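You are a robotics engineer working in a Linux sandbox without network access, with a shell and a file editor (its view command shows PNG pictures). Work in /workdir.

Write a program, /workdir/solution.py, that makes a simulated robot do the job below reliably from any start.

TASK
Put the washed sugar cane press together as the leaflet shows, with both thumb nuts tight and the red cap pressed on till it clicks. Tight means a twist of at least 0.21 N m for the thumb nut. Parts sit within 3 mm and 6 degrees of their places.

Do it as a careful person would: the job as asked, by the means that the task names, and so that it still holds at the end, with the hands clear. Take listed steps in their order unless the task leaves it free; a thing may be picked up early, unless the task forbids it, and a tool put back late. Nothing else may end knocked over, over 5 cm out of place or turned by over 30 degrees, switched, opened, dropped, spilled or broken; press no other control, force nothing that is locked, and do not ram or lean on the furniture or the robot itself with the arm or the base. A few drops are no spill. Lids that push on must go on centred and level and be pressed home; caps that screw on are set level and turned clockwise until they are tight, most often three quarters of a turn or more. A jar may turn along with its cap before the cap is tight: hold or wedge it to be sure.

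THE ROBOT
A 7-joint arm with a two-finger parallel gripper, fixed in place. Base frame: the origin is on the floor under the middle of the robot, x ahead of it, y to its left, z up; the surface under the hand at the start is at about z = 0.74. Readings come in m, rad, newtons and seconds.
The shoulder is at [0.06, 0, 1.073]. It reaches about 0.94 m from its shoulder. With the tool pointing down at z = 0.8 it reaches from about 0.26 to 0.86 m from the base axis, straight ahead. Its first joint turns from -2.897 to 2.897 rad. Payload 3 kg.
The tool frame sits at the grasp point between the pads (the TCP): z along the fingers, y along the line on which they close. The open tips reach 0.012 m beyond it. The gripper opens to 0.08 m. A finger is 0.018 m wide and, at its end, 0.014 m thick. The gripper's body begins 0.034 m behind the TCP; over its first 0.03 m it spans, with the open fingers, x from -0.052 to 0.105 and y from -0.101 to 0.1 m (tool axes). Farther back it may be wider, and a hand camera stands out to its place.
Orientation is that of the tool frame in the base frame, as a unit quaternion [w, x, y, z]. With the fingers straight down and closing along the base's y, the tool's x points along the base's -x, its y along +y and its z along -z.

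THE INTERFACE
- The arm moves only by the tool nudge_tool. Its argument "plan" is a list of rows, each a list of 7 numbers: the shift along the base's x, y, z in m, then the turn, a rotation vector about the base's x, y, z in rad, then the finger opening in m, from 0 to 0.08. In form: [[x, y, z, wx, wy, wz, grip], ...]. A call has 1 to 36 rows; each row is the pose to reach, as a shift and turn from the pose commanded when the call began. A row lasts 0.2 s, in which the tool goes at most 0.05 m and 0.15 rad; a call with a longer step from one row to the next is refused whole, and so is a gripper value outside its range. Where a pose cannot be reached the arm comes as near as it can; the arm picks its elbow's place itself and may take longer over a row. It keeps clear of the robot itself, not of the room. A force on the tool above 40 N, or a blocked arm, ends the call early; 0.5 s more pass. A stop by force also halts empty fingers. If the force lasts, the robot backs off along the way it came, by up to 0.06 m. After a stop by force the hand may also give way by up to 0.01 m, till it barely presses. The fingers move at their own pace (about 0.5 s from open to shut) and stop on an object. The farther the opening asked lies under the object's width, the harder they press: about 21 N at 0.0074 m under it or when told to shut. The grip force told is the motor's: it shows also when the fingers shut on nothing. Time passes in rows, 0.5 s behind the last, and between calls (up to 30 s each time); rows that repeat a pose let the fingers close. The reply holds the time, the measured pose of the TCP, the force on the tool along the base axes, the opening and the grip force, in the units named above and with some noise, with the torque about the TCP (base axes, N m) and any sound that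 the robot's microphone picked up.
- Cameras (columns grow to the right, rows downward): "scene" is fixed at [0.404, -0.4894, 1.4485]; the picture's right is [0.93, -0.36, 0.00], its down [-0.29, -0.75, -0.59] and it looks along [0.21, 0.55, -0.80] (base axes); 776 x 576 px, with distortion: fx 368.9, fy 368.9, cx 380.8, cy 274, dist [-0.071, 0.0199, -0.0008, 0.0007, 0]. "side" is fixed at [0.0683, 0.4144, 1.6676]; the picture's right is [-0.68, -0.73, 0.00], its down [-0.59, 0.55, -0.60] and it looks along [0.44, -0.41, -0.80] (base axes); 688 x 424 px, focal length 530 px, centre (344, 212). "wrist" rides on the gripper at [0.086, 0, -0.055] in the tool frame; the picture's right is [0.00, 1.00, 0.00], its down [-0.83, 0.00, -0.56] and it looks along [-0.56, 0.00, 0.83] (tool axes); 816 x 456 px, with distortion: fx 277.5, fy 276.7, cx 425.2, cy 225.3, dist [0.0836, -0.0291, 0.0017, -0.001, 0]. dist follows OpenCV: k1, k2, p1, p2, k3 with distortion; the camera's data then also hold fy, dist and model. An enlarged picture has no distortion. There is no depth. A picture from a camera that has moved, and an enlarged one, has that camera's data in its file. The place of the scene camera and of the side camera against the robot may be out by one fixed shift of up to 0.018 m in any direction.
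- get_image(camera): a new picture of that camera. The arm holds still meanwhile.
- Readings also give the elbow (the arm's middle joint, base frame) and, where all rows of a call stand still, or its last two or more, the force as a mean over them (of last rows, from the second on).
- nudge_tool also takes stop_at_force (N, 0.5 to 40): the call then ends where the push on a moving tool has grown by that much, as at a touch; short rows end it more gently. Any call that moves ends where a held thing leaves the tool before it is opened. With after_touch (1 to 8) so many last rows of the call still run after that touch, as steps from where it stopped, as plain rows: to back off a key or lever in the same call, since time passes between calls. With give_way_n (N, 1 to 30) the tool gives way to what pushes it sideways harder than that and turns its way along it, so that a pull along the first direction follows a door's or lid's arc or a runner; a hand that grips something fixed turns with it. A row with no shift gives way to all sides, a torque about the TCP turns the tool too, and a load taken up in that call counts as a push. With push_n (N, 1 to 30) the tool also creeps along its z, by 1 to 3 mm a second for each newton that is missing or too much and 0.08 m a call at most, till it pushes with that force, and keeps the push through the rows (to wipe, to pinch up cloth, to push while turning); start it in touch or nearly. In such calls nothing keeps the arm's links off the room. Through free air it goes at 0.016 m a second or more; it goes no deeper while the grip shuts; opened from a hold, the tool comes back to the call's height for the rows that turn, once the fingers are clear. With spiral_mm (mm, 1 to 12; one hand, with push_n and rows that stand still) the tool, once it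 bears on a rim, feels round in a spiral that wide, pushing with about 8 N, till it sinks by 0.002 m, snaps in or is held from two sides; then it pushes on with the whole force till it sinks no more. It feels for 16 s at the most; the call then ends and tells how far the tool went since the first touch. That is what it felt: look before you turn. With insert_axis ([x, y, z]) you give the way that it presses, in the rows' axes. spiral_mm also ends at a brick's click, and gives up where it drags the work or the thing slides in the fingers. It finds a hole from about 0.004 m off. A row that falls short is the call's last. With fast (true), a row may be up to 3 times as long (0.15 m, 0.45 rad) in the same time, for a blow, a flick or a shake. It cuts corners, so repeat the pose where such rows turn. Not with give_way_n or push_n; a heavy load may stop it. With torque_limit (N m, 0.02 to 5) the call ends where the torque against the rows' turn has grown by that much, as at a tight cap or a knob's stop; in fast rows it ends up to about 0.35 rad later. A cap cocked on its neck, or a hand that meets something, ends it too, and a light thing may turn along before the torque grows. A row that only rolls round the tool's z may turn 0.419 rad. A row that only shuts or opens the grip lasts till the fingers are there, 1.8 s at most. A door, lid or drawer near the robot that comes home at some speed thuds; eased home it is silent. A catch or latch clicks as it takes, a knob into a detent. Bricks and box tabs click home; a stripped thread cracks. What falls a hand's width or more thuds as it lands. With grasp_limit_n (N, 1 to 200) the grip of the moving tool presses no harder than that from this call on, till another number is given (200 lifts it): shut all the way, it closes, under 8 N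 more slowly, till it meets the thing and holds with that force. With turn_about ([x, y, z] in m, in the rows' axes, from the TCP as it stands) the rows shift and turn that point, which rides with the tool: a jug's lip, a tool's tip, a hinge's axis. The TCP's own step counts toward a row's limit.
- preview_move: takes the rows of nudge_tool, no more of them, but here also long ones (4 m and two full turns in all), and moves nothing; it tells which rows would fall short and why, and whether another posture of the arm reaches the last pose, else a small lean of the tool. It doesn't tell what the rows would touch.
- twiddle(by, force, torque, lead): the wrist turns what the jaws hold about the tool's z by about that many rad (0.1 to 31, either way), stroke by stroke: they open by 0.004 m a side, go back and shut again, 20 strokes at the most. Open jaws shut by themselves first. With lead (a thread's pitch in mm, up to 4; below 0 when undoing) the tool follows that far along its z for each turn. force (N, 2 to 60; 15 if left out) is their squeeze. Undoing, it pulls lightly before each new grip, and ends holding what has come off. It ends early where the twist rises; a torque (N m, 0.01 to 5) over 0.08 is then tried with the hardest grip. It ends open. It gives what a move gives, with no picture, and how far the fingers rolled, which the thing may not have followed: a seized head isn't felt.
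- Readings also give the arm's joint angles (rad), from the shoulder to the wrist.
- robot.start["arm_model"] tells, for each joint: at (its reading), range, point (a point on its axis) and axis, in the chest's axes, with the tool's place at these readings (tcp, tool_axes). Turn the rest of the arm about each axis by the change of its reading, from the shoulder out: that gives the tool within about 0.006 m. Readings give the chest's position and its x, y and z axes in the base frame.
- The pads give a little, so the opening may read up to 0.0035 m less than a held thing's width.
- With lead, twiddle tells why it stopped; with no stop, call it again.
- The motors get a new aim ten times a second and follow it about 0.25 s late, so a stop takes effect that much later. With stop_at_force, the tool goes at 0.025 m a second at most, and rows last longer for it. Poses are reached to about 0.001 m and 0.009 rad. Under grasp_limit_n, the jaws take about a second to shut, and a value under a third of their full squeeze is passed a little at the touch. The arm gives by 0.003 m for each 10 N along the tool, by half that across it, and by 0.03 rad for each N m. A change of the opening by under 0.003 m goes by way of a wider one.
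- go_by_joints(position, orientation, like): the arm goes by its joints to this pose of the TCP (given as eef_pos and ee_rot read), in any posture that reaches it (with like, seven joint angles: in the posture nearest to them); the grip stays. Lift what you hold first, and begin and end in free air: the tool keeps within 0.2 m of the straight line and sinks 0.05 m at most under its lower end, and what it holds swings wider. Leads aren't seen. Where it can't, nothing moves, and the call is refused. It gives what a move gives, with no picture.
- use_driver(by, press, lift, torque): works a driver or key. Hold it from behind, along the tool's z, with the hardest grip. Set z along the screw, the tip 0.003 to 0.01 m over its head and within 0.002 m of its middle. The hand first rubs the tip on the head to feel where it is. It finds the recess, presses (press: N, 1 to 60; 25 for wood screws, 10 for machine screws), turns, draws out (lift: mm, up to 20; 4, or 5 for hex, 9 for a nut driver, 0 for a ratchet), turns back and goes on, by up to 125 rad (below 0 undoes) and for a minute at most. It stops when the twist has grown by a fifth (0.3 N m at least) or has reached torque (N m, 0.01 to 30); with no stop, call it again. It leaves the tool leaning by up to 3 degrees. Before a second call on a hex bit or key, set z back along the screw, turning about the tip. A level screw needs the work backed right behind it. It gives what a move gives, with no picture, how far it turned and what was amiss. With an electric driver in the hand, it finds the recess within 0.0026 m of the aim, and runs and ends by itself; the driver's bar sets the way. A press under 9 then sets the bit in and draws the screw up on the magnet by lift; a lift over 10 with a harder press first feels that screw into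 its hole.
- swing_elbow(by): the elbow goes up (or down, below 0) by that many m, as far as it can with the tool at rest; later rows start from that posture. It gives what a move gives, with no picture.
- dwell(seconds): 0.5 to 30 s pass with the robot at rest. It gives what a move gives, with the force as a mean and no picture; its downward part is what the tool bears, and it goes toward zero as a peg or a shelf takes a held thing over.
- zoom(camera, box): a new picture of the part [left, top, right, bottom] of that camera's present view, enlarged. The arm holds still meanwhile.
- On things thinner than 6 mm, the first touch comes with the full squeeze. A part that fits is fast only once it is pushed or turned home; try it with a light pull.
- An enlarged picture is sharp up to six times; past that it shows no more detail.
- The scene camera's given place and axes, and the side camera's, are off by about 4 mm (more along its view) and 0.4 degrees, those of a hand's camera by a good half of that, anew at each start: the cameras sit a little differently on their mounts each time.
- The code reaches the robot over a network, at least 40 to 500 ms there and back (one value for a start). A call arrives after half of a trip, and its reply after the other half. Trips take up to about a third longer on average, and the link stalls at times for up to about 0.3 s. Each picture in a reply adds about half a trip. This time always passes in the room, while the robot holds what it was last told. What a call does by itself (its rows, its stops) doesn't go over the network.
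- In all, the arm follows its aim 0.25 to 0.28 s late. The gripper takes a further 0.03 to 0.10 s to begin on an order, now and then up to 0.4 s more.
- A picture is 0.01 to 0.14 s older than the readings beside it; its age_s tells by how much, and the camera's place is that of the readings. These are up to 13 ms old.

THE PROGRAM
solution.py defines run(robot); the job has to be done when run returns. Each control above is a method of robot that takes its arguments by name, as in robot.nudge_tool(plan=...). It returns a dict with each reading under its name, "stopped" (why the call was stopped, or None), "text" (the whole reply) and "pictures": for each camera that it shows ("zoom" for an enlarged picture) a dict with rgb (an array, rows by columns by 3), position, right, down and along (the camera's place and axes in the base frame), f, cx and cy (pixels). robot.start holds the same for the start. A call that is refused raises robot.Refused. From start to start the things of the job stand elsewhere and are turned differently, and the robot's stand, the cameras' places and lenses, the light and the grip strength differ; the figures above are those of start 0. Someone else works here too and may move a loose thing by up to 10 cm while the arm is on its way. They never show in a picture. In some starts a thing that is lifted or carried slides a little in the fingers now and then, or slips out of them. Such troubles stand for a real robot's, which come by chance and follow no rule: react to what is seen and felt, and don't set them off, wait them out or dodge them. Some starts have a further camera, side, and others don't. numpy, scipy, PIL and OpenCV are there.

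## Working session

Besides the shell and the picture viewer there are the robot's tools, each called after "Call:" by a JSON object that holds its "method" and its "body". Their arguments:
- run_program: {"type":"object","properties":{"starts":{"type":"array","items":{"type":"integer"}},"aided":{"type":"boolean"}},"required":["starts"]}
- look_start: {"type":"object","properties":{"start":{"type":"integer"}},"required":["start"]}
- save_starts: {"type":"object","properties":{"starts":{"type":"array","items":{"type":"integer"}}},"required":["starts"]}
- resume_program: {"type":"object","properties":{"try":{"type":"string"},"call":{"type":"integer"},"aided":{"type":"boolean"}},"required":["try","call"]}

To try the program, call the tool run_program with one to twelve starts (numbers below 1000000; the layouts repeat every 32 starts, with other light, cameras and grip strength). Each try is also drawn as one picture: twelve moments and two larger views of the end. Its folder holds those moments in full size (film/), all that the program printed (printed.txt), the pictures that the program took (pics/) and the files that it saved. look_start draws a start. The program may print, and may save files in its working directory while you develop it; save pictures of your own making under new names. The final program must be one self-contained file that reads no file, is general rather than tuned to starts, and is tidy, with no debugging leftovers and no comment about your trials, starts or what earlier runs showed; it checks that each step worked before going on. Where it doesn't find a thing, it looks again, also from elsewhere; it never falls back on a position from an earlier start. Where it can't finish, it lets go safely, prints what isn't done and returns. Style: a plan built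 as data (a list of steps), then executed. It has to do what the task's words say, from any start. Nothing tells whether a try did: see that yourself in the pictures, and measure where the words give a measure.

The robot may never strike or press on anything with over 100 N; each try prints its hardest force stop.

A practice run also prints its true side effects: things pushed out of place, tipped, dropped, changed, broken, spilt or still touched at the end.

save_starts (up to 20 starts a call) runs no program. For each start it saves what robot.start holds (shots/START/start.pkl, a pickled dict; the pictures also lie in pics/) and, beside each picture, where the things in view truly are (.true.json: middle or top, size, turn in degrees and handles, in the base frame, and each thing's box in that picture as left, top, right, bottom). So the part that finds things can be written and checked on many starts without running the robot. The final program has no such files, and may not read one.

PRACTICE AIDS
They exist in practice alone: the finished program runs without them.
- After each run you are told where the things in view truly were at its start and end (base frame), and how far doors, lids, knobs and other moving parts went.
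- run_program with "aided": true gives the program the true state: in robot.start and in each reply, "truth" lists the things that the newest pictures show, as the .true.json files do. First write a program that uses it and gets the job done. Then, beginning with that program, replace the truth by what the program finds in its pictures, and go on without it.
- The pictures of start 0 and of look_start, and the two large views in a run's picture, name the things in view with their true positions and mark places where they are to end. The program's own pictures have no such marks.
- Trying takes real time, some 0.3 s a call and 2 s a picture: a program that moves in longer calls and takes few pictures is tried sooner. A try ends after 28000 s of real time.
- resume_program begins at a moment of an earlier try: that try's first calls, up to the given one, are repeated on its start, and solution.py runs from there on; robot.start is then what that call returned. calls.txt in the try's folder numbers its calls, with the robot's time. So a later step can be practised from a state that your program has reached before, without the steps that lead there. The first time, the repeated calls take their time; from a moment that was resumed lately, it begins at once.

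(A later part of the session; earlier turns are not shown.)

```bash
cd /workdir && wc -l src/*.py && cat build.py && cat src/dev.py
```

```text
   53 src/dev.py
  314 src/p1_geometry.py
  188 src/p2_vision.py
  141 src/p3_detect.py
  181 src/p4_arm.py
  172 src/p5_plan.py
  394 src/p6_job.py
 1443 total
import sys,glob,re,base64,pickle
mode=sys.argv[1]; extra=sys.argv[2:]
src=''.join(open(f).read() for f in sorted(glob.glob('src/p*.py')))
if mode=='final':
    src=''.join(l for l in src.splitlines(True) if not l.rstrip().endswith('#D'))
else:
    src+='\n\n'+open('src/dev.py').read()
    for f in extra:
        if f.endswith('.pkl'):
            src+='\nRESUME=%r\n'%base64.b64encode(open(f,'rb').read()).decode(); print('resume after call',pickle.load(open(f,'rb'))['calls'])
        elif '=' in f: src+='\n'+f+'\n'
        else: src+='\n'+open(f).read()
open('S.py' if mode=='lib' else 'solution.py','w').write(src)
import os, pickle, time, traceback, base64
_LOG=None; _T0=time.time(); _STATE={'calls':0,'pics':0,'fits':0,'from':0}; RESUME=None; STOP_AT=99
def log(*a):
    global _LOG
    if _LOG is None: _LOG=open('log.txt','w')
    print(*[np.round(x,2).tolist() if isinstance(x,(np.ndarray,float,np.floating)) else x for x in a],file=_LOG,flush=True)
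def ps(m):
    return '(%.1f %.1f %.1f yaw %.1f tilt %.1f)'%(*m[:3,3],np.degrees(heading(m[:3,0])),np.degrees(tilt(m)))
def ts(m):
    l,r=posture(m); return '(%.1f %.1f %.1f roll %.1f lean %.1f,%.1f)'%(*m[:3,3],np.degrees(r),*np.degrees(l[:2]))
def trace_call(arm,control,args):
    _STATE['calls']+=1; r=arm.reply
    known=('t:','eef_pos','ee_rot','ft_','grip_width','grasp_force','joint','elbow','chest','mean force','truth')
    extra=[l for l in r['text'].splitlines() if not l.startswith(known)]
    a=' '.join(str(len(v)) if k=='plan' else '%s=%s'%(k[:5],np.round(v,3)) for k,v in args.items())
    log('   #%d t%.0f %s'%(_STATE['calls'],r['t'],control[:2]),a,ts(arm.tool),'w%.1f'%arm.gap,'F%.0f,%.0f,%.1f'%tuple(r['ft_force']),'T%.2f,%.2f,%.2f'%tuple(r['ft_torque']),'q%.1f,%.1f,%.1f'%tuple(np.array(r['joint angles'])[[0,2,6]]),(' | '.join(extra) or r['stopped'] or '').split('; the commanded')[0].replace('the force on the tool changed by as much as was asked','force'))
def trace_picture(arm,picture):
    _STATE['calls']+=1; _STATE['pics']+=1
    d=(View(picture).reported@inv(MOUNT)-arm.tool)[:3,3]
    if 0.3<norm(d)<50: log('   skew',d)
def trace_fit(name,view,shape,start,place,support,frame=None):
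    _STATE['fits']+=1; n=_STATE['fits']
    frame=np.eye(4) if frame is None else frame; R=frame[:3,:3].T
    log('  fit%d %s %.2f'%(n,name,support),'d',R@(place-start)[:3,3],'rot',np.degrees(R@turn_between(start,place)).round(1),ps(place) if name=='inspect' else '')
    im=cv2.cvtColor(view.rgb,cv2.COLOR_RGB2BGR)
    for p in view.project(carry(place,sighted(shape,place,view)[:,:3])):
        cv2.circle(im,(int(p[0]*16),int(p[1]*16)),16,(0,0,255),-1,cv2.LINE_AA,4)
    cv2.imwrite('fit%03d.jpg'%n,im)
    keep('fit%03d'%n,dict(name=name,rgb=cv2.imencode('.jpg',view.rgb,[1,97])[1],view={k:v for k,v in vars(view).items() if k in('reported','pose','focal','centre','lens','size')},kind=[k for k in SHAPES if SHAPES[k] is shape][0],start=start,place=place,frame=frame,gap=_STATE['job'].arm.gap,things=[(t.kind,t.place,t.fixed) for t in _STATE['job'].things]))
def keep(name,obj):
    pickle.dump(obj,open(name+'.pkl','wb'))
OFFERS=[]
def trace_offer(offer,free):
    OFFERS.append((offer,free))
def resume(job):
    _STATE['job']=job
    if RESUME is None: return False
    s=pickle.loads(base64.b64decode(RESUME)); job.things=[Thing(*t) for t in s['things']]; job.press=job.things[0]
    a=job.arm; a.fix,a.skew,a.opening=s['fix'],s['skew'],s['opening']; a.aim=a.tool; _STATE['from']=s['index']; _STATE['calls']=s['calls']
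    return True
def skip(job,step):
    i=[k for k,s in enumerate(PLAN) if s is step][0]
    if i<_STATE['from'] or i>=STOP_AT: return True
    a=job.arm; keep('state%02d'%i,dict(things=[(t.kind,t.place,t.fixed) for t in job.things],fix=a.fix,skew=a.skew,opening=a.opening,index=i,calls=_STATE['calls']))
    log('STEP',i,step.kind,step.at,'after call',_STATE['calls'],'real %.0f'%(time.time()-_T0))
    return False
def trace_survey(job,views):
    keep('survey%d'%job.surveys,dict(press=job.press.place,things=[(t.kind,t.place,t.fixed) for t in job.things],views=[dict(rgb=cv2.imencode('.png',v.rgb)[1],view={k:x for k,x in vars(v).items() if k in('reported','pose','focal','centre','lens','size')},gap=80) for v in views]))
    log('  found','; '.join('%s %d,%d%s'%(t.kind[:7],*t.place[:2,3],' L' if tilt(t.place)>0.2 else '') for t in job.things if not t.fixed))
def trace_scene(job):
    _STATE['trouble']=n=_STATE.get('trouble',0)+1
    for c in ('wrist','scene'): cv2.imwrite('trouble%d_%s.jpg'%(n,c),job.arm.picture(c).rgb[...,::-1])
    if n>3: raise SystemExit('too many troubles')
```

```bash
cd /workdir && cat src/p1_geometry.py src/p2_vision.py
```

```text
"""Put the sugar cane press together as its leaflet shows.

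The job is the list PLAN. Every part is found with the hand camera, measured again in the
fingers, set in its seat under force control and checked there before the next one is taken.

Lengths are in mm and angles in rad; z counts from the table top. A pose is a 4 x 4 matrix.
"""
from collections import Counter
from contextlib import suppress
from dataclasses import dataclass, field
from functools import cached_property
from itertools import islice, product

import cv2
import numpy as np
from numpy.linalg import inv, norm
from scipy.spatial import KDTree
from scipy.spatial.transform import Rotation

DEG = np.pi / 180
TABLE = np.array([0.0, 0.0, 740.0])
SHOULDER = np.array([60.0, 0.0, 333.0])


class Trouble(Exception):
    """A step went wrong in a way that another attempt may mend."""


# ---------------------------------------------------------------- poses

def pose(place=(0, 0, 0), axes=None):
    matrix = np.eye(4)
    matrix[:3, 3] = place
    if axes is not None:
        matrix[:3, :3] = axes
    return matrix


def shift(x=0.0, y=0.0, z=0.0):
    return pose((x, y, z))


def turn(x=0.0, y=0.0, z=0.0):
    return pose(axes=cv2.Rodrigues(np.array([x, y, z], float))[0])


def twist(six):
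    return shift(*six[:3]) @ turn(*six[3:])


def upright(x, y, yaw=0.0, z=0.0):
    return shift(x, y, z) @ turn(z=yaw)


def carry(matrix, points):
    """The points, moved by one pose or by each of a stack of poses."""
    return points @ np.swapaxes(matrix[..., :3, :3], -1, -2) + matrix[..., None, :3, 3]


def turn_between(start, end):
    return Rotation.from_matrix(end[:3, :3] @ start[:3, :3].T).as_rotvec()


def heading(vector):
    return np.arctan2(vector[1], vector[0])


def wrap(angle, period=2 * np.pi):
    return (angle + period / 2) % period - period / 2


def tilt(matrix):
    return np.arccos(np.clip(matrix[2, 2], -1, 1))


def apart(one, other):
    """The distance of two poses in plan view."""
    return norm(one[:2, 3] - other[:2, 3])


def unit(vectors):
    return vectors / (norm(vectors, axis=-1, keepdims=True) + 1e-12)


# ---------------------------------------------------------------- shapes

def line(start, end, step=1.5):
    """Points along an edge, each followed by the edge's direction."""
    start, end = np.array(start, float), np.array(end, float)
    count = max(1, round(norm(end - start) / step))
    points = start + np.outer((np.arange(count) + 0.5) / count, end - start)
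    return np.hstack([points, np.tile(unit(end - start), (count, 1))])


def loop(corners, z, step=1.5):
    corners = [(x, y, z) for x, y in corners]
    return np.vstack([line(a, b, step) for a, b in zip(corners, corners[1:] + corners[:1])])


def ring(radius, z, x=0.0, y=0.0):
    angle = np.linspace(0, 2 * np.pi, int(np.clip(4 * radius, 24, 72)), endpoint=False)
    cos, sin = np.cos(angle), np.sin(angle)
    return np.column_stack([x + radius * cos, y + radius * sin, z + 0 * cos, -sin, cos, 0 * cos])


def rectangle(x0, x1, y0, y1):
    return [(x0, y0), (x1, y0), (x1, y1), (x0, y1)]


def hexagon(flats, phase=0.0):
    angles = phase + np.arange(6) * 60 * DEG
    return [(flats / 3 ** 0.5 * np.cos(a), flats / 3 ** 0.5 * np.sin(a)) for a in angles]


def teeth(flank, z):
    """The flanks and tips of the twelve teeth of a gear, from the corners of one flank."""
    corners = [(x, y, z) for x, y in flank] + [(x, -y, z) for x, y in flank[::-1]]
    tooth = np.vstack([line(a, b, 2) for a, b in zip(corners, corners[1:])])
    return np.vstack([(tooth.reshape(-1, 3) @ turn(z=k * 30 * DEG)[:3, :3]).reshape(-1, 6)
                      for k in range(12)])


def rod(radius, bottom, top, x=0.0, y=0.0):
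    """A solid is (x, y, half length, half width, rounding radius, bottom, top)."""
    return (x, y, 0, 0, radius, bottom, top)


def slab(x0, x1, y0, y1, bottom, top):
    return ((x0 + x1) / 2, (y0 + y1) / 2, (x1 - x0) / 2, (y1 - y0) / 2, 0, bottom, top)


def beside(solid, x, y):
    """How far points lie outside a solid's outline in plan view (below 0: inside)."""
    u, v = abs(x - solid[0]) - solid[2], abs(y - solid[1]) - solid[3]
    return np.hypot(np.maximum(u, 0), np.maximum(v, 0)) + np.minimum(np.maximum(u, v), 0) - solid[4]


def outside(solid, points):
    """How far points lie outside a solid (below 0: inside)."""
    u = beside(solid, points[..., 0], points[..., 1])
    v = np.maximum(solid[5] - points[..., 2], points[..., 2] - solid[6])
    return np.hypot(np.maximum(u, 0), np.maximum(v, 0)) + np.minimum(np.maximum(u, v), 0)


def surface(solid):
    """Points spread over a solid's faces."""
    x, y, long, wide, radius, bottom, top = solid
    step = max(4.5, max(long, wide) / 14)
    axes = [np.linspace(-half, half, int(2 * half / step) + 2)
            for half in (long + radius, wide + radius, (top - bottom) / 2)]
    cube = np.stack(np.meshgrid(*axes, indexing="ij"), axis=-1)
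    shell = np.ones(cube.shape[:3], bool)
    shell[1:-1, 1:-1, 1:-1] = False
    points = cube[shell]
    if radius:
        points[:, :2] = unit(points[:, :2]) * abs(points[:, :2]).max(axis=1, keepdims=True)
    return points + (x, y, (top + bottom) / 2)


def hidden(points, eye, solids, skin):
    """Which points the solids, made thinner by skin, hide from the eye."""
    steps = np.cumsum(np.linspace(0.8, 6, 24))
    rays = points[:, None] + unit(eye - points)[:, None] * steps[:, None]
    covered = np.zeros(len(points), bool)
    for solid in solids:
        level = (rays[..., 2] > solid[5] + skin / 3) & (rays[..., 2] < solid[6] - skin)
        covered |= (level & (beside(solid, rays[..., 0], rays[..., 1]) < -skin)).any(axis=1)
    return covered


@dataclass
class Shape:
    """What a kind of thing looks like, how much room it takes and how it is gripped."""
    solids: list
    edges: list = field(default_factory=list)
    smooth: tuple = ()        # the solids whose round sides show as outlines
    period: float = 0.0       # the turn after which it looks the same; 0 if it is round
    swing: float = np.pi      # how far it may be turned against the press
    tint: str = "steel"
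    level: float = 10.0       # the height at which it shows that tint best
    rests: tuple = (np.eye(4),)               # the ways it can lie on the table, upright first
    stations: tuple = ()      # where it is gripped: (height of the grasp point, width there)
    offsets: tuple = (0,)     # how far beside its middle it may be gripped
    spins: tuple = tuple(range(0, 360, 10))   # the hand's headings that suit it, in degrees

    @cached_property
    def height(self):
        return max(solid[6] for solid in self.solids)

    @cached_property
    def cloud(self):
        return np.vstack([surface(solid) for solid in self.solids])

    @cached_property
    def core(self):
        """The part of it that a close look takes in."""
        return self.cloud[abs(self.cloud[:, 0]) < 45]

    def outline(self, eye):
        """The edges in sight of an eye, all in the thing's own frame."""
        found = list(self.edges)
        for x, y, _, _, radius, bottom, top in (self.solids[i] for i in self.smooth):
            away = eye[:2] - (x, y)
            if norm(away) > 2 * radius:
                for side in (1, -1):
                    angle = heading(away) + side * np.arccos(radius / norm(away))
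                    foot = (x + radius * np.cos(angle), y + radius * np.sin(angle))
                    found.append(line((*foot, bottom + 1), (*foot, top - 1)))
        found = np.vstack(found)
        return found[~hidden(found[:, :3], eye, self.solids, 1.1)]


def block(long, wide, high, **more):
    corners = rectangle(-long / 2, long / 2, -wide / 2, wide / 2)
    edges = [loop(corners, 0, 8), loop(corners, high, 8), *(line((*at, 0), (*at, high), 8) for at in corners)]
    return Shape([slab(-long / 2, long / 2, -wide / 2, wide / 2, 0, high)], edges, period=180 * DEG, **more)


def fingers(opening):
    """The hand is described in the tool's frame."""
    half = opening / 2
    return [slab(-wide, wide, *sorted((side * half, side * (half + thick))), back, tip) for side in (1, -1)
            for wide, thick, back, tip in ((9, 14, -5, 12), (10, 19, -14, -5), (10.5, 26, -34, -14))]


MOUNT = pose((85.65, 0, -54.55), np.array([[0, 1, 0], [-0.8269, 0, -0.5623], [-0.5623, 0, 0.8269]]).T)
PALM = [slab(-23, 23, -102, 101, -50, -34), slab(-32, 32, -103, 103, -105, -50), slab(-52, -30, -19, 19, -97, -42),
        slab(66, 112, -15, 15, -86, -45), slab(30, 66, -15, 15, -105, -66), rod(52, -250, -105)]


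def hex_shaft(top):
    return [loop(hexagon(9.0), top, 0.8), loop(hexagon(11.0), top - 1, 0.8),
            *(line((x, y, 87), (x, y, top - 2), 2) for x, y in hexagon(11.0))]


FRONT, LEFT, RIGHT = (-16.1, 0.0), (16.3, 36.0), (16.3, -36.0)
SOCKETS = (FRONT, LEFT, RIGHT)
POSTS = ((0.0, 88.0), (0.0, -88.0))
DRAIN = (-70.0, 0.0)
TRAY = (-99.5, 48.5, -109.5, 109.5)
ROLLER_SOLIDS = [rod(7, 0, 18.5), rod(22.3, 18.5, 73.5), rod(7, 73.5, 85.5)]
ROLLER_EDGES = [ring(6.5, 0.5), ring(22, 19), ring(21.8, 73.3)]
ROLLER_RESTS = (np.eye(4), shift(-46, 0, 22.3) @ turn(y=90 * DEG))

SHAPES = {
    "press": Shape(
        [slab(*TRAY, 0, 47), rod(23, 0, 51, *DRAIN), slab(-124, -99, -6, 6, 0, 38),
         slab(-90, -66, -129, 129, 0, 9), slab(16, 40, -129, 129, 0, 9),
         *(rod(16, 40, 56, *at) for at in SOCKETS), *(rod(8, 40, 121, *at) for at in POSTS),
         *(rod(4, 121, 142.5, *at) for at in POSTS)],
        [*(ring(radius, 56.5, *at) for at in SOCKETS for radius in (11.2, 15.0)),
         ring(18.3, 51.5, *DRAIN), ring(21.9, 51.5, *DRAIN)], period=360 * DEG),
    "leaflet": Shape(
        [slab(0, 306, -210, 210, -4, 0)], [loop(rectangle(0, 306, -210, 210), 0, 8)],
        period=360 * DEG, swing=36 * DEG, level=0, rests=(turn(y=-60 * DEG),)),
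    "carton": block(130, 200, 170, tint="gold", level=0),
    "holder": block(70, 240, 21, tint="gold", level=18),
    "strainer": Shape(
        [rod(17, 0, 9), rod(20.9, 9, 22.3)], [ring(20.9, 22.3), ring(19.65, 22.3), ring(20.9, 9)],
        smooth=(1,), level=18, stations=((24.5, 42),)),
    "bushing": Shape(
        [rod(9.8, 0, 14), rod(14, 14, 22)], [ring(14, 22), ring(8.25, 22), ring(14, 14), ring(9.8, 1)],
        smooth=(0, 1), tint="gold", level=17, stations=((27.5, 28),)),
    "short roller": Shape(
        [*ROLLER_SOLIDS, rod(6.2, 85.5, 107)], [*ROLLER_EDGES, ring(5.3, 106.6)], smooth=(0, 1, 2, 3),
        level=70, rests=ROLLER_RESTS, stations=((99, 11), (64, 45), (48, 45))),
    "long roller": Shape(
        [*ROLLER_SOLIDS, rod(6.2, 85.5, 115), rod(4, 115, 125)], [*ROLLER_EDGES, ring(3.5, 124.6)],
        smooth=(0, 1, 2, 3, 4), level=70, rests=ROLLER_RESTS, stations=((102, 11), (68, 45), (48, 45))),
    "short shaft": Shape([rod(6.2, 85.5, 107)], hex_shaft(107), period=60 * DEG),
    "long shaft": Shape([rod(6.2, 85.5, 115), rod(4.6, 115, 125)],
                        [*hex_shaft(115), ring(3.5, 124.6)], period=60 * DEG),
    "plate": Shape(
        [slab(-29, 29, -105, 105, 0, 12)],
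        [loop(rectangle(-29, 29, -105, 105), 12, 4), *(ring(7.62, 12, *at) for at in SOCKETS),
         *(ring(4.72, 12, *at) for at in POSTS)],
        period=360 * DEG, tint="green", stations=((17, 58),), offsets=(0, 20, -20, 40, -40, 60, -60, 80, -80),
        spins=(90, 270)),
    "nut": Shape(
        [rod(14, 0, 12)], [ring(13.35, 12), ring(14.05, 11.2), ring(4.35, 12), ring(13.9, 0.5)],
        smooth=(0,), tint="gold", stations=((14, 28),)),
    "gear": Shape(
        [rod(27.3, 0, 14)],
        [teeth([(19, 2.4), (22.7, 2.2), (26.9, 0.85)], 13.3), teeth([(19, 1.6), (22.7, 1.4), (25.9, 0.3)], 14),
         loop(hexagon(11.7), 13, 1), loop(hexagon(13.7), 14, 1)],
        period=30 * DEG, tint="dark", stations=((14, 53),), spins=tuple(range(15, 360, 30))),
    "crank": Shape(
        [rod(14, 0, 14), slab(12, 104, -8, 8, 0, 8), rod(11, 8, 62, x=96)],
        [ring(13.2, 14), ring(14, 13.2), loop(hexagon(11.7, 30 * DEG), 13, 1), loop(hexagon(13.7, 30 * DEG), 14, 1),
         line((16, 8, 7.5), (84, 8, 7.5), 2), line((16, -8, 7.5), (84, -8, 7.5), 2)],
        smooth=(2,), period=360 * DEG, tint="green", stations=((14, 28),), spins=(0, 10, -10, 20, -20, 160, 200)),
    "cap": Shape(
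        [rod(11.9, 0, 16.3)], [ring(8.9, 16.3), ring(11.9, 13.3), ring(11.9, 0)],
        smooth=(0,), tint="red", stations=((14, 24),)),
}


@dataclass(eq=False)
class Thing:
    kind: str
    place: np.ndarray
    fixed: bool = False       # the press, and every part once it sits in its seat

    @property
    def shape(self):
        return SHAPES[self.kind]

    @property
    def cloud(self):
        return carry(self.place, self.shape.cloud)

    def distance(self, points):
        local = carry(inv(self.place), points)
        return np.min([outside(solid, local) for solid in self.shape.solids], axis=0)


# ---------------------------------------------------------------- pictures and fitting

def look_up(image, pixels):
    grid = np.atleast_2d(pixels[..., 0]).astype(np.float32), np.atleast_2d(pixels[..., 1]).astype(np.float32)
    return cv2.remap(image, *grid, cv2.INTER_LINEAR).reshape(pixels.shape[:-1] + image.shape[2:])


class View:
    """A picture and the camera that took it. fix mends the camera's reported pose."""

    def __init__(self, picture, fix=np.eye(4), opening=None):
        self.rgb = np.asarray(picture["rgb"])
        axes = np.column_stack([picture["right"], picture["down"], picture["along"]])
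        self.reported = pose(1000 * np.array(picture["position"]) - TABLE,
                             Rotation.from_matrix(axes).as_matrix())
        self.pose = self.reported @ fix
        self.focal = np.array([picture["f"], picture.get("fy", picture["f"])], float)
        self.centre = np.array([picture["cx"], picture["cy"]]) - 0.5
        self.lens = np.array(picture.get("dist", np.zeros(5)), float)
        self.size = np.array(self.rgb.shape[1::-1])
        self.grains = {}
        self.clear = np.ones(self.rgb.shape[:2], np.float32)
        for solid in fingers(opening) if opening is not None else ():
            corners = self.project(carry(self.reported @ inv(MOUNT), surface(solid)))
            cv2.fillConvexPoly(self.clear, cv2.convexHull(corners.astype(np.int32)), 0)

    @property
    def eye(self):
        return self.pose[:3, 3]

    def project(self, points):
        seen = (points - self.eye) @ self.pose[:3, :3]
        flat = seen[..., :2] / np.maximum(seen[..., 2:], 1e-3)
        if self.lens.any():
            k1, k2, p1, p2, k3 = self.lens
            x, y = flat[..., 0], flat[..., 1]
            r2 = np.minimum(x * x + y * y, 3.2)
            gain = 1 + r2 * (k1 + r2 * (k2 + r2 * k3))
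            flat = np.stack([x * gain + 2 * p1 * x * y + p2 * (r2 + 2 * x * x),
                             y * gain + p1 * (r2 + 2 * y * y) + 2 * p2 * x * y], axis=-1)
        return np.clip(self.centre + self.focal * flat, -9999, 9999)

    def shows(self, points):
        return look_up(self.clear, self.project(points)) > 0.99

    def scale(self, point):
        """Pixels to the mm at a point."""
        return self.focal[0] / max((point - self.eye) @ self.pose[:3, 2], 20)

    def across(self, place, edges):
        """Where edge points of a thing at that place (or places) show, and the normals there."""
        pixels = self.project(carry(place, edges[:, :3]))
        along = unit(self.project(carry(place, edges[:, :3] + 0.1 * edges[:, 3:])) - pixels)
        return pixels, along[..., ::-1] * (1, -1)

    def slopes(self, blur):
        image = cv2.GaussianBlur(22 * np.sqrt(self.rgb.astype(np.float32) + 10), (0, 0), blur)
        return cv2.Sobel(image, -1, 1, 0) / 8, cv2.Sobel(image, -1, 0, 1) / 8

    @cached_property
    def sharp_slopes(self):
        return self.slopes(0.9)

    def grain(self, blur):
        """The direction of the edges, as the cosine and sine of its double, fading where they are faint."""
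        if blur not in self.grains:
            gx, gy = self.slopes(blur)
            xx, xy, yy = ((a * b).sum(axis=2) for a, b in ((gx, gx), (gx, gy), (gy, gy)))
            self.grains[blur] = np.dstack([xx - yy, 2 * xy]) / (xx + yy + 25 / blur ** 1.4)[..., None]
        return self.grains[blur]

    def nearest_edges(self, pixels, normals, reach):
        """How far along its normal each point has an edge of the picture, and if it has one."""
        offsets = np.arange(-np.ceil(2 * reach) - 1, np.ceil(2 * reach) + 2) / 2
        grid = (pixels[:, None] + offsets[:, None] * normals[:, None]).astype(np.float32)
        gx, gy = (cv2.remap(slope, grid, None, cv2.INTER_CUBIC) for slope in self.sharp_slopes)
        nx, ny = normals[:, 0, None, None], normals[:, 1, None, None]
        steep, askew = norm(gx * nx + gy * ny, axis=2), norm(gx * ny - gy * nx, axis=2)
        mid = steep[:, 1:-1]
        peak = (mid >= steep[:, :-2]) & (mid > steep[:, 2:]) & (mid > 2.2) & (mid > 1.5 * askew[:, 1:-1])
        worth = peak * np.minimum(mid, 25) ** 0.5 * np.exp(-(offsets[1:-1] / reach) ** 2)
        best, rows = worth.argmax(axis=1), np.arange(len(pixels))
        before, at, after = (steep[rows, best + k] for k in range(3))
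        fine = np.clip(0.25 * (before - after) / np.minimum(before - 2 * at + after, -1e-6), -0.5, 0.5)
        return offsets[best + 1] + fine, worth.max(axis=1) > 0


def sighted(shape, place, view, screens=()):
    """The edges of a thing that a view shows. screens are (pose, solids) that may hide them."""
    edges = shape.outline((inv(place) @ view.pose)[:3, 3])
    points = carry(place, edges[:, :3])
    clear = view.shows(points)
    for frame, solids in screens:
        back = inv(frame)
        clear &= ~hidden(carry(back, points), (back @ view.pose)[:3, 3], solids, 0.2)
    return edges[clear]


def rank(shape, places, views, step, screens=()):
    """How well the views' edges agree with a thing at each of places that lie step apart."""
    marks = np.zeros(len(places))
    attitudes, group = np.unique(places[:, :3, :3].round(4), axis=0, return_inverse=True)
    for index, attitude in enumerate(attitudes):
        members = np.flatnonzero(group.ravel() == index)
        middle, weight = pose(places[members, :3, 3].mean(axis=0), attitude), 1e-6
        for view in views:
            edges = sighted(shape, middle, view, screens)
            if len(edges) >= 10:
                scale = view.scale(middle[:3, 3])
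                nx, ny = view.across(middle, edges)[1].T
                grain = view.grain(1.5 ** round(np.log(max(1, 0.45 * step * scale)) / np.log(1.5)))
                found = look_up(grain, view.project(carry(places[members], edges[:, :3])))
                marks[members] += scale * (found[..., 0] @ (nx * nx - ny * ny) + found[..., 1] @ (2 * nx * ny))
                weight += scale * len(edges)
        marks[members] /= weight
    return marks


def refine(shape, start, views, slack, reaches, pivot=None, screens=(), mount_slack=(0,) * 6):
    """Fit a thing's edges to the views' edges.

    slack says how far it may shift along and turn about the axes of pivot; mount_slack does the
    same for the camera on its mount. Gives the pose, the share of edges found and the mount's change.
    """
    pivot = start if pivot is None else pivot
    rest = inv(pivot) @ start
    slack = np.array([*slack, *mount_slack], float)
    free = np.flatnonzero(slack)
    state, support = np.zeros(12), 0.0

    def placed(values, view):
        return view.pose @ inv(twist(values[6:])) @ inv(view.pose) @ pivot @ twist(values[:6]) @ rest

    for reach in reaches:
        slopes, misses, hits = [], [], []
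        for view in views:
            place = placed(state, view)
            edges = sighted(shape, place, view, screens)
            if len(edges) < 10:
                continue
            scale = view.scale(carry(place, edges[:, :3]).mean(axis=0))
            pixels, normals = view.across(place, edges)
            miss, hit = view.nearest_edges(pixels, normals, max(1.0, reach * scale))
            moved = np.array([placed(state + 1e-3 * slack * (np.arange(12) == i), view) for i in free])
            change = ((view.project(carry(moved, edges[:, :3])) - pixels) * normals).sum(axis=2).T
            slopes.append(1e3 * change[hit] / scale)
            misses.append(miss[hit] / scale)
            hits.append(hit)
        if sum(map(len, misses)) < 8:
            return start, 0.0, np.eye(4)
        slopes, misses = np.vstack(slopes), np.concatenate(misses)
        support = np.concatenate(hits).mean()
        trust = 40 * len(hits) / len(misses) / 0.2 ** 2
        step = np.zeros(len(free))
        for _ in range(6):
            weights = trust / (1 + ((misses - slopes @ step) / (0.35 * reach)) ** 2)
            step = np.linalg.solve(slopes.T @ (slopes * weights[:, None]) + np.eye(len(free)),
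                                   slopes.T @ (weights * misses) - state[free] / slack[free])
        state[free] += step * slack[free]
    return pivot @ twist(state[:6]) @ rest, support, twist(state[6:])


def grid_of(start, pivot, xs=(0,), ys=(0,), zs=(0,), turns=(np.eye(4),)):
    """The start pose turned about the pivot by each of turns and shifted along the pivot's axes."""
    moves = np.array(np.meshgrid(xs, ys, zs)).reshape(3, -1).T @ pivot[:3, :3].T
    places = np.repeat([pivot @ each @ inv(pivot) @ start for each in turns], len(moves), axis=0)
    places[:, :3, 3] += np.tile(moves, (len(turns), 1))
    return places


def span(reach, step):
    return np.arange(-round(reach / step), round(reach / step) + 1) * step


def best_fit(shape, places, views, step, slack, pivot=None, screens=(), tries=3):
    """Refine the likeliest few of the places; gives the best pose and its share of edges found."""
    marks = rank(shape, places, views, step, screens)
    probes = np.vstack(shape.edges)[::7, :3]
    reaches = (1.3 * step, step, 0.7 * step, 0.5, 0.4, 0.35)
    fits = []
    for _ in range(tries):
        start = places[marks.argmax()]
        about = start if pivot is None else start @ pivot
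        fits.append(refine(shape, start, views, slack, reaches, about, screens)[:2])
        marks[norm(carry(places - start, probes), axis=2).max(axis=1) < 1.8 * step] = -1
    return max(fits, key=lambda fit: fit[1])
```

```bash
cd /workdir && cat src/p3_detect.py src/p4_arm.py
```

```text
# ---------------------------------------------------------------- finding things

CELL = 3.0
BENCH = (-276, 400, -585, 585)    # the part of the table that is searched, in the press's frame
FAMILIES = (("carton",), ("leaflet",), ("holder",), ("plate",), ("crank",), ("gear",), ("cap",),
            ("bushing", "nut"), ("strainer",), ("short roller", "long roller"))


class Chart:
    """A piece of the table seen from above, put together from views."""

    def __init__(self, frame, bounds, views):
        self.frame, self.views = frame, views
        x, y = np.meshgrid(np.arange(*bounds[:2], CELL), np.arange(*bounds[2:], CELL))
        self.cells = np.dstack([x, y, 0 * x])
        self.tints = [self.classify(view) for view in views]

    def points(self, z):
        return carry(self.frame, self.cells + (0, 0, z))

    def classify(self, view):
        """Masks of a view's colours, judged against the table's colour."""
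        image = np.log(cv2.GaussianBlur(view.rgb.astype(np.float32), (0, 0), 0.7) + 8)
        green = (image[..., 1] - image[..., 0] > 0.11) & (image[..., 1] - image[..., 2] > 0.03)
        ground = self.points(0)[::6, :2 * self.cells.shape[1] // 3:6]
        seen = look_up(image, view.project(ground))[view.shows(ground)]
        r, g, b = cv2.split(image - np.median(seen, axis=0).astype(np.float32) if len(seen) else image)
        red = r - g > 0.6
        gold = (g - b > 0.2) & ~green
        plain = ~(red | gold | green)
        busy = norm(np.concatenate(view.slopes(1.0), axis=2), axis=2) > 7
        steel = plain & ((2 * g - b - r < -0.065) | busy)
        return {"green": green, "red": red, "gold": gold, "dark": plain & (g < -0.6), "steel": steel}

    def tint(self, name, z):
        """How much of a colour each cell shows at a height, over all views that see it."""
        total, weight, points = 0.0, 1e-3, self.points(z)
        for view, masks in zip(self.views, self.tints):
            pixels = view.project(points)
            sharpness = (400 / norm(points - view.eye, axis=2)) ** 2
            total = total + sharpness * look_up(masks[name] * view.clear, pixels)
            weight = weight + sharpness * look_up(view.clear, pixels)
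        return (total / weight).astype(np.float32)

    def matches(self, evidence, marks, yaws, taken, count):
        """The poses at which the marks, turned by one of yaws, cover most and their surroundings least."""
        half = int(norm(marks[:, :2], axis=1).max() / CELL) + 5
        fits = []
        for yaw in yaws:
            inner = np.zeros((2 * half + 1,) * 2, np.float32)
            inner[tuple(np.round(carry(turn(z=yaw), marks)[:, 1::-1] / CELL + half).astype(int).T)] = 1
            inner = cv2.morphologyEx(inner, cv2.MORPH_CLOSE, np.ones((3, 3) if half < 40 else (7, 7)))
            outer = cv2.dilate(inner, np.ones((3, 3)), iterations=3) - inner
            fits.append(cv2.filter2D(evidence, -1, inner / inner.sum() - 0.8 * outer / outer.sum(),
                                     borderType=cv2.BORDER_REPLICATE))
        best, which = np.max(fits, axis=0) * ~taken, np.argmax(fits, axis=0)
        found = []
        while len(found) < count and best.max() > 0.15:
            cell = np.unravel_index(best.argmax(), best.shape)
            found.append((best[cell], self.frame @ upright(*self.cells[cell][:2], yaws[which[cell]])))
            best[norm(self.cells - self.cells[cell], axis=2) < max(22, half)] = 0
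        return found

    def offers(self, kinds, known, count):
        """For each likely spot, a (mark, thing) of each of these kinds that look alike."""
        shape, offers = SHAPES[kinds[0]], []
        for rest in shape.rests:
            cloud, level = carry(rest, shape.cloud), carry(rest, np.array([[0, 0, shape.level]]))[0, 2]
            cloud = cloud[abs(cloud[:, 2] - level) < 45]
            size = norm(cloud[:, :2], axis=1).max()
            step, notch = max(2.0, size / 40), max(5 / size, 3 * DEG)
            period = shape.period if abs(rest[2, 2]) > 0.99 else 2 * np.pi
            yaws = span(min(period / 2, shape.swing), notch) if period > 1 else [0.0]
            turns = [turn(z=yaw + flip) for yaw in span(min(period / 2, 4 * notch), notch)
                     for flip in ((0, np.pi) if np.ptp(yaws) > 4 else (0,))]
            taken = np.any([(thing.distance(self.points(level)) < 8) | (thing.distance(self.points(3)) < 6)
                            for thing in known], axis=0)
            for colour, start in self.matches(self.tint(shape.tint, level), cloud, yaws, taken,
                                              count + (2 if size > 90 else 10)):
                places = grid_of(start @ rest, start, span(5 * step, step), span(size / 6 + 3 * step, step), turns=turns)
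                offers.append([])
                for kind in kinds:
                    place = places[rank(SHAPES[kind], places, self.views, step).argmax()]
                    place = refine(SHAPES[kind], place, self.views, (3, 3, 0, 0, 0, 0.05 * (period > 0)),
                                   (3, 2.5, 2, 2), place @ inv(rest))[0]
                    mark = rank(SHAPES[kind], place[None], self.views, 1.0)[0] + 0.3 * colour
                    offers[-1].append((mark, Thing(kind, place)))
        return offers

    def search(self, wanted, known):
        """Finds up to so many things of each kind, clear of those that are known."""
        found = []
        for family in FAMILIES:
            kinds = [kind for kind in family if wanted.get(kind)]
            count, chosen = sum(wanted[kind] for kind in kinds), []
            offers = self.offers(kinds, known + found, count) if kinds else []
            for offer in sorted(offers, key=lambda offer: -max(mark for mark, _ in offer)):
                mark, thing = max(offer, key=lambda each: each[0])
                others = known + found + [each[0][1] for each in chosen]
                free = all((other.distance(thing.cloud) < 1).mean() < 0.12 for other in others)
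                trace_offer(offer, free)  #D
                if free and mark > 0.33 and len(chosen) < count:
                    chosen.append(offer)
            chosen.sort(key=lambda offer: offer[-1][0] - offer[0][0])
            found += [offer[0 if rank_ < wanted[kinds[0]] else -1][1] for rank_, offer in enumerate(chosen)]
        return found


def spot_press(view):
    """The likeliest pose of the press in a view, by its green rim and sockets, with a mark up to 1."""
    chart = Chart(np.eye(4), (-100, 1000, -750, 950), [view])
    green, best = chart.tint("green", 50), (0.0, None)
    cells = np.dstack(np.meshgrid(span(135, CELL), span(135, CELL), [0]))
    for yaw in np.arange(0, 360, 6) * DEG:
        x, y, _ = np.moveaxis(carry(turn(z=-yaw), cells), -1, 0)
        edge = beside(slab(*TRAY, 0, 0), x, y)
        socket = np.min([np.hypot(x - at[0], y - at[1]) for at in SOCKETS], axis=0)
        zones = (0.6, (edge < 1) & (edge > -6)), (0.4, socket < 17), (-1.0, (edge < -12) & (socket > 25))
        fit = cv2.filter2D(green, -1, sum(weight * zone / zone.sum() for weight, zone in zones))
        if fit.max() > best[0]:
            best = fit.max(), upright(*chart.cells[np.unravel_index(fit.argmax(), fit.shape)][:2], yaw)
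    return best


def calibrate(press, views):
    """From views all round the press: its pose, the camera's true place on its mount, and the support."""
    shape = SHAPES["press"]
    places = grid_of(press, press, span(34, 2), span(34, 2), turns=[turn(z=yaw) for yaw in span(6 * DEG, 3 * DEG)])
    fits = [best_fit(shape, places, [view], 2, (8, 8, 8, 0.01, 0.01, 0.05)) for view in views]
    rows = np.vstack([support ** 2 * np.hstack([np.eye(3, 2), -view.pose[:3, :3], fit[:3, 3:]])
                      for view, (fit, support) in zip(views, fits)])
    x, y, *offset = np.linalg.lstsq(rows[:, :5], rows[:, 5], rcond=None)[0]
    press = upright(x, y, heading(sum(support ** 2 * fit[:3, 0] for fit, support in fits)))
    for view in views:
        view.pose = view.pose @ shift(*offset)
    press, support, change = refine(shape, press, views, (5, 5, 0, 0, 0, 0.05),
                                    (2, 1.5, 1, 0.7, 0.5, 0.5, 0.4, 0.35), mount_slack=(4, 4, 4, 0.006, 0.006, 0.006))
    log('calib', np.array([s for _, s in fits]), ps(press), support, (shift(*offset) @ change)[:3, 3], 1000 * turn_between(np.eye(4), change))  #D
    return press, inv(views[0].reported) @ views[0].pose @ change, support


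# ---------------------------------------------------------------- the arm

DOWN = turn(y=np.pi)
ROLL_MIDDLE, ROLL_SWING = 45 * DEG, 159 * DEG


def azimuth(place):
    return heading(place[:3, 3] - SHOULDER)


def posture(tool):
    """A tool pose as the arm feels it: its lean (outward frame) and its roll from the outward line."""
    axes = turn(z=-azimuth(tool)) @ tool @ DOWN
    sideways = np.cross((0, 0, 1), axes[:3, 2])
    lean = unit(sideways) * tilt(axes)
    roll = heading((turn(*-lean) @ axes)[:3, 0])
    return lean, ROLL_MIDDLE + wrap(roll - ROLL_MIDDLE)


def wrist(tool):
    axis, outward = tool[:3, 2], turn(z=azimuth(tool))[:3, 0]
    return tool[:3, 3] - 207 * axis - 88 * unit(outward - axis * (outward @ axis))


def stretch(tool):
    return norm(wrist(tool) - SHOULDER)


def reachable(tool):
    lean, roll = posture(tool)
    return 228 < stretch(tool) < 711 and abs(roll - ROLL_MIDDLE) < ROLL_SWING - 0.5 * abs(lean[0])


def awkward(tool):
    """A cost that grows toward the limits of the wrist's roll and of the arm's reach."""
    return ((posture(tool)[1] - ROLL_MIDDLE) / ROLL_SWING) ** 4 + (max(stretch(tool) - 690, 0) / 12) ** 2


def within_reach(tool):
    excess = stretch(tool) - np.clip(stretch(tool), 228, 711)
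    return pose(-excess * unit(wrist(tool) - SHOULDER) * (1, 1, 0)) @ tool


def lowest(solids, place):
    """The height of the lowest corner of these solids."""
    x, y, long, wide, radius, bottom, top = np.array(solids).T
    up = place[2, :3]
    return place[2, 3] + np.min(x * up[0] + y * up[1] - long * abs(up[0]) - wide * abs(up[1])
                                - radius * norm(up[:2]) + np.minimum(bottom * up[2], top * up[2]))


def between(start, end):
    """Poses from start to end, a row apart, that roll the way the wrist allows and keep off the stand."""
    (lean0, roll0), (lean1, roll1) = posture(start), posture(end)
    swing = abs(roll1 - roll0 + wrap(azimuth(end) - azimuth(start))) + norm(lean1 - lean0)
    count = int(max(norm(end[:3, 3] - start[:3, 3]) / 32, swing / 0.125)) + 1
    nearest = min(320, *(norm((each[:3, 3] - SHOULDER)[:2]) for each in (start, end)))
    poses = []
    for share in np.arange(1, count + 1) / count:
        place = start[:3, 3] + share * (end[:3, 3] - start[:3, 3])
        outward = (place - SHOULDER)[:2]
        place[:2] = SHOULDER[:2] + unit(outward) * max(norm(outward), nearest)
        poses.append(pose(place) @ turn(z=heading(outward)) @ turn(*(lean0 + share * (lean1 - lean0)))
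                     @ turn(z=roll0 + share * (roll1 - roll0)) @ DOWN)
    return poses


def viewpoint(target, facing, slant, distance):
    """The tool's pose at which the camera looks at a target, by slant from straight down."""
    aim = turn(z=facing) @ turn(y=-slant) @ DOWN
    tool = turn(z=facing) @ turn(y=26 * DEG - slant) @ DOWN
    return pose(target - distance * aim[:3, 2] - tool[:3, :3] @ MOUNT[:3, 3]) @ tool


class Arm:
    """The robot's controls, in the frame in which the hand camera reports its place."""

    def __init__(self, robot):
        self.robot = robot
        self.fix = np.eye(4)
        self.reply = robot.start
        self.sounds = ""
        self.opening = 80.0
        self.wide = View(robot.start["pictures"]["wrist"])
        self.skew = np.zeros(3)
        self.skew = (self.wide.reported @ inv(MOUNT) - self.tool)[:3, 3]
        self.aim = self.tool

    @property
    def tool(self):
        w, x, y, z = self.reply["ee_rot"]
        return pose(1000 * np.array(self.reply["eef_pos"]) - TABLE + self.skew,
                    Rotation.from_quat((x, y, z, w)).as_matrix())

    @property
    def gap(self):
        return 1000 * self.reply["grip_width"]

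    def call(self, control, **arguments):
        self.reply = getattr(self.robot, control)(**arguments)
        self.sounds += "".join(row for row in self.reply["text"].splitlines() if row.startswith("heard"))
        trace_call(self, control, arguments)  #D
        return self.reply["stopped"]

    def follow(self, poses, opening=None, **options):
        """Go through the poses. Gives the reason if the arm was stopped on its way."""
        self.opening = self.opening if opening is None else float(np.clip(opening, 0, 80))
        poses = self.spaced(poses)
        while poses:
            rows = []
            for target in poses[:36]:
                rotation = turn_between(self.aim, target)
                if norm(rotation) > 2.9:
                    break
                rows.append([*((target - self.aim)[:3, 3] / 1000).tolist(), *rotation.tolist(),
                             self.opening / 1000])
            stopped = self.call("nudge_tool", plan=rows, **options)
            self.aim, poses = poses[len(rows) - 1], poses[len(rows):]
            if stopped or "push_n" in options or norm((self.tool - self.aim)[:3, 3]) > 6 \
                    or norm(turn_between(self.tool, self.aim)) > 0.06:
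                self.aim = self.tool
                return stopped or ("push_n" not in options and "fell short")
        return None

    def spaced(self, poses):
        """The poses, with more put in where a step would be too long for one row."""
        last, result = self.aim, []
        for target in poses:
            move, rotation = (target - last)[:3, 3], turn_between(last, target)
            count = int(max(norm(move) / 48, norm(rotation) / 0.145)) + 1
            result += [pose(last[:3, 3] + k / count * move, turn(*k / count * rotation)[:3, :3] @ last[:3, :3])
                       for k in range(1, count + 1)]
            last = target
        return result

    def grip(self, opening):
        return self.follow([self.aim] * 3, opening)

    def settle(self, target, within, point=np.eye(4)):
        """Work off the sideways miss that the joints' friction leaves, for a point that rides with the tool."""
        for _ in range(4):
            miss = ((target - self.tool) @ point)[:2, 3]
            if norm(miss) < within:
                break
            self.follow([shift(*0.8 * miss) @ self.aim] * 2)

    @property
    def winding(self):
        """How far the first and third joints have turned against each other."""
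        return abs(self.reply["joint angles"][2])

    def unwind(self):
        """Bring the elbow back over the line from the shoulder to the hand."""
        if self.winding > 1.2:
            self.follow([within_reach(shift(z=max(360 - self.aim[2, 3], 0)) @ self.aim)])
            joints = self.reply["joint angles"]
            like = [float(azimuth(self.tool)), 0.0, 0.0, joints[3], 0.0, joints[5], joints[6]]
            with suppress(self.robot.Refused):
                self.call("go_by_joints", position=list(self.reply["eef_pos"]), orientation=list(self.reply["ee_rot"]), like=like)
            self.aim = self.tool
        elif self.winding > 0.5:
            self.call("swing_elbow", by=0.2)

    def picture(self, camera="wrist"):
        picture = self.robot.get_image(camera=camera)["pictures"][camera]
        trace_picture(self, picture)  #D
        return View(picture, self.fix, self.gap) if camera == "wrist" else View(picture)

    def zoom(self, points, border=8.0):
        """An enlarged picture of the hand camera that shows these points and border mm around them."""
        self.wide.pose = self.tool @ MOUNT @ self.fix
        pixels = self.wide.project(points)
        middle = np.clip((pixels.min(axis=0) + pixels.max(axis=0)) / 2, 20, self.wide.size - 20)
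        half = np.ptp(pixels, axis=0) / 2 + border * self.wide.scale(points.mean(axis=0))
        half = np.maximum(half, self.wide.size / 12)
        box = [*np.maximum(middle - half, 0), *np.minimum(middle + half, self.wide.size)]
        picture = self.robot.zoom(camera="wrist", box=[round(side) for side in box])["pictures"]["zoom"]
        trace_picture(self, picture)  #D
        return View(picture, self.fix, self.gap)
```

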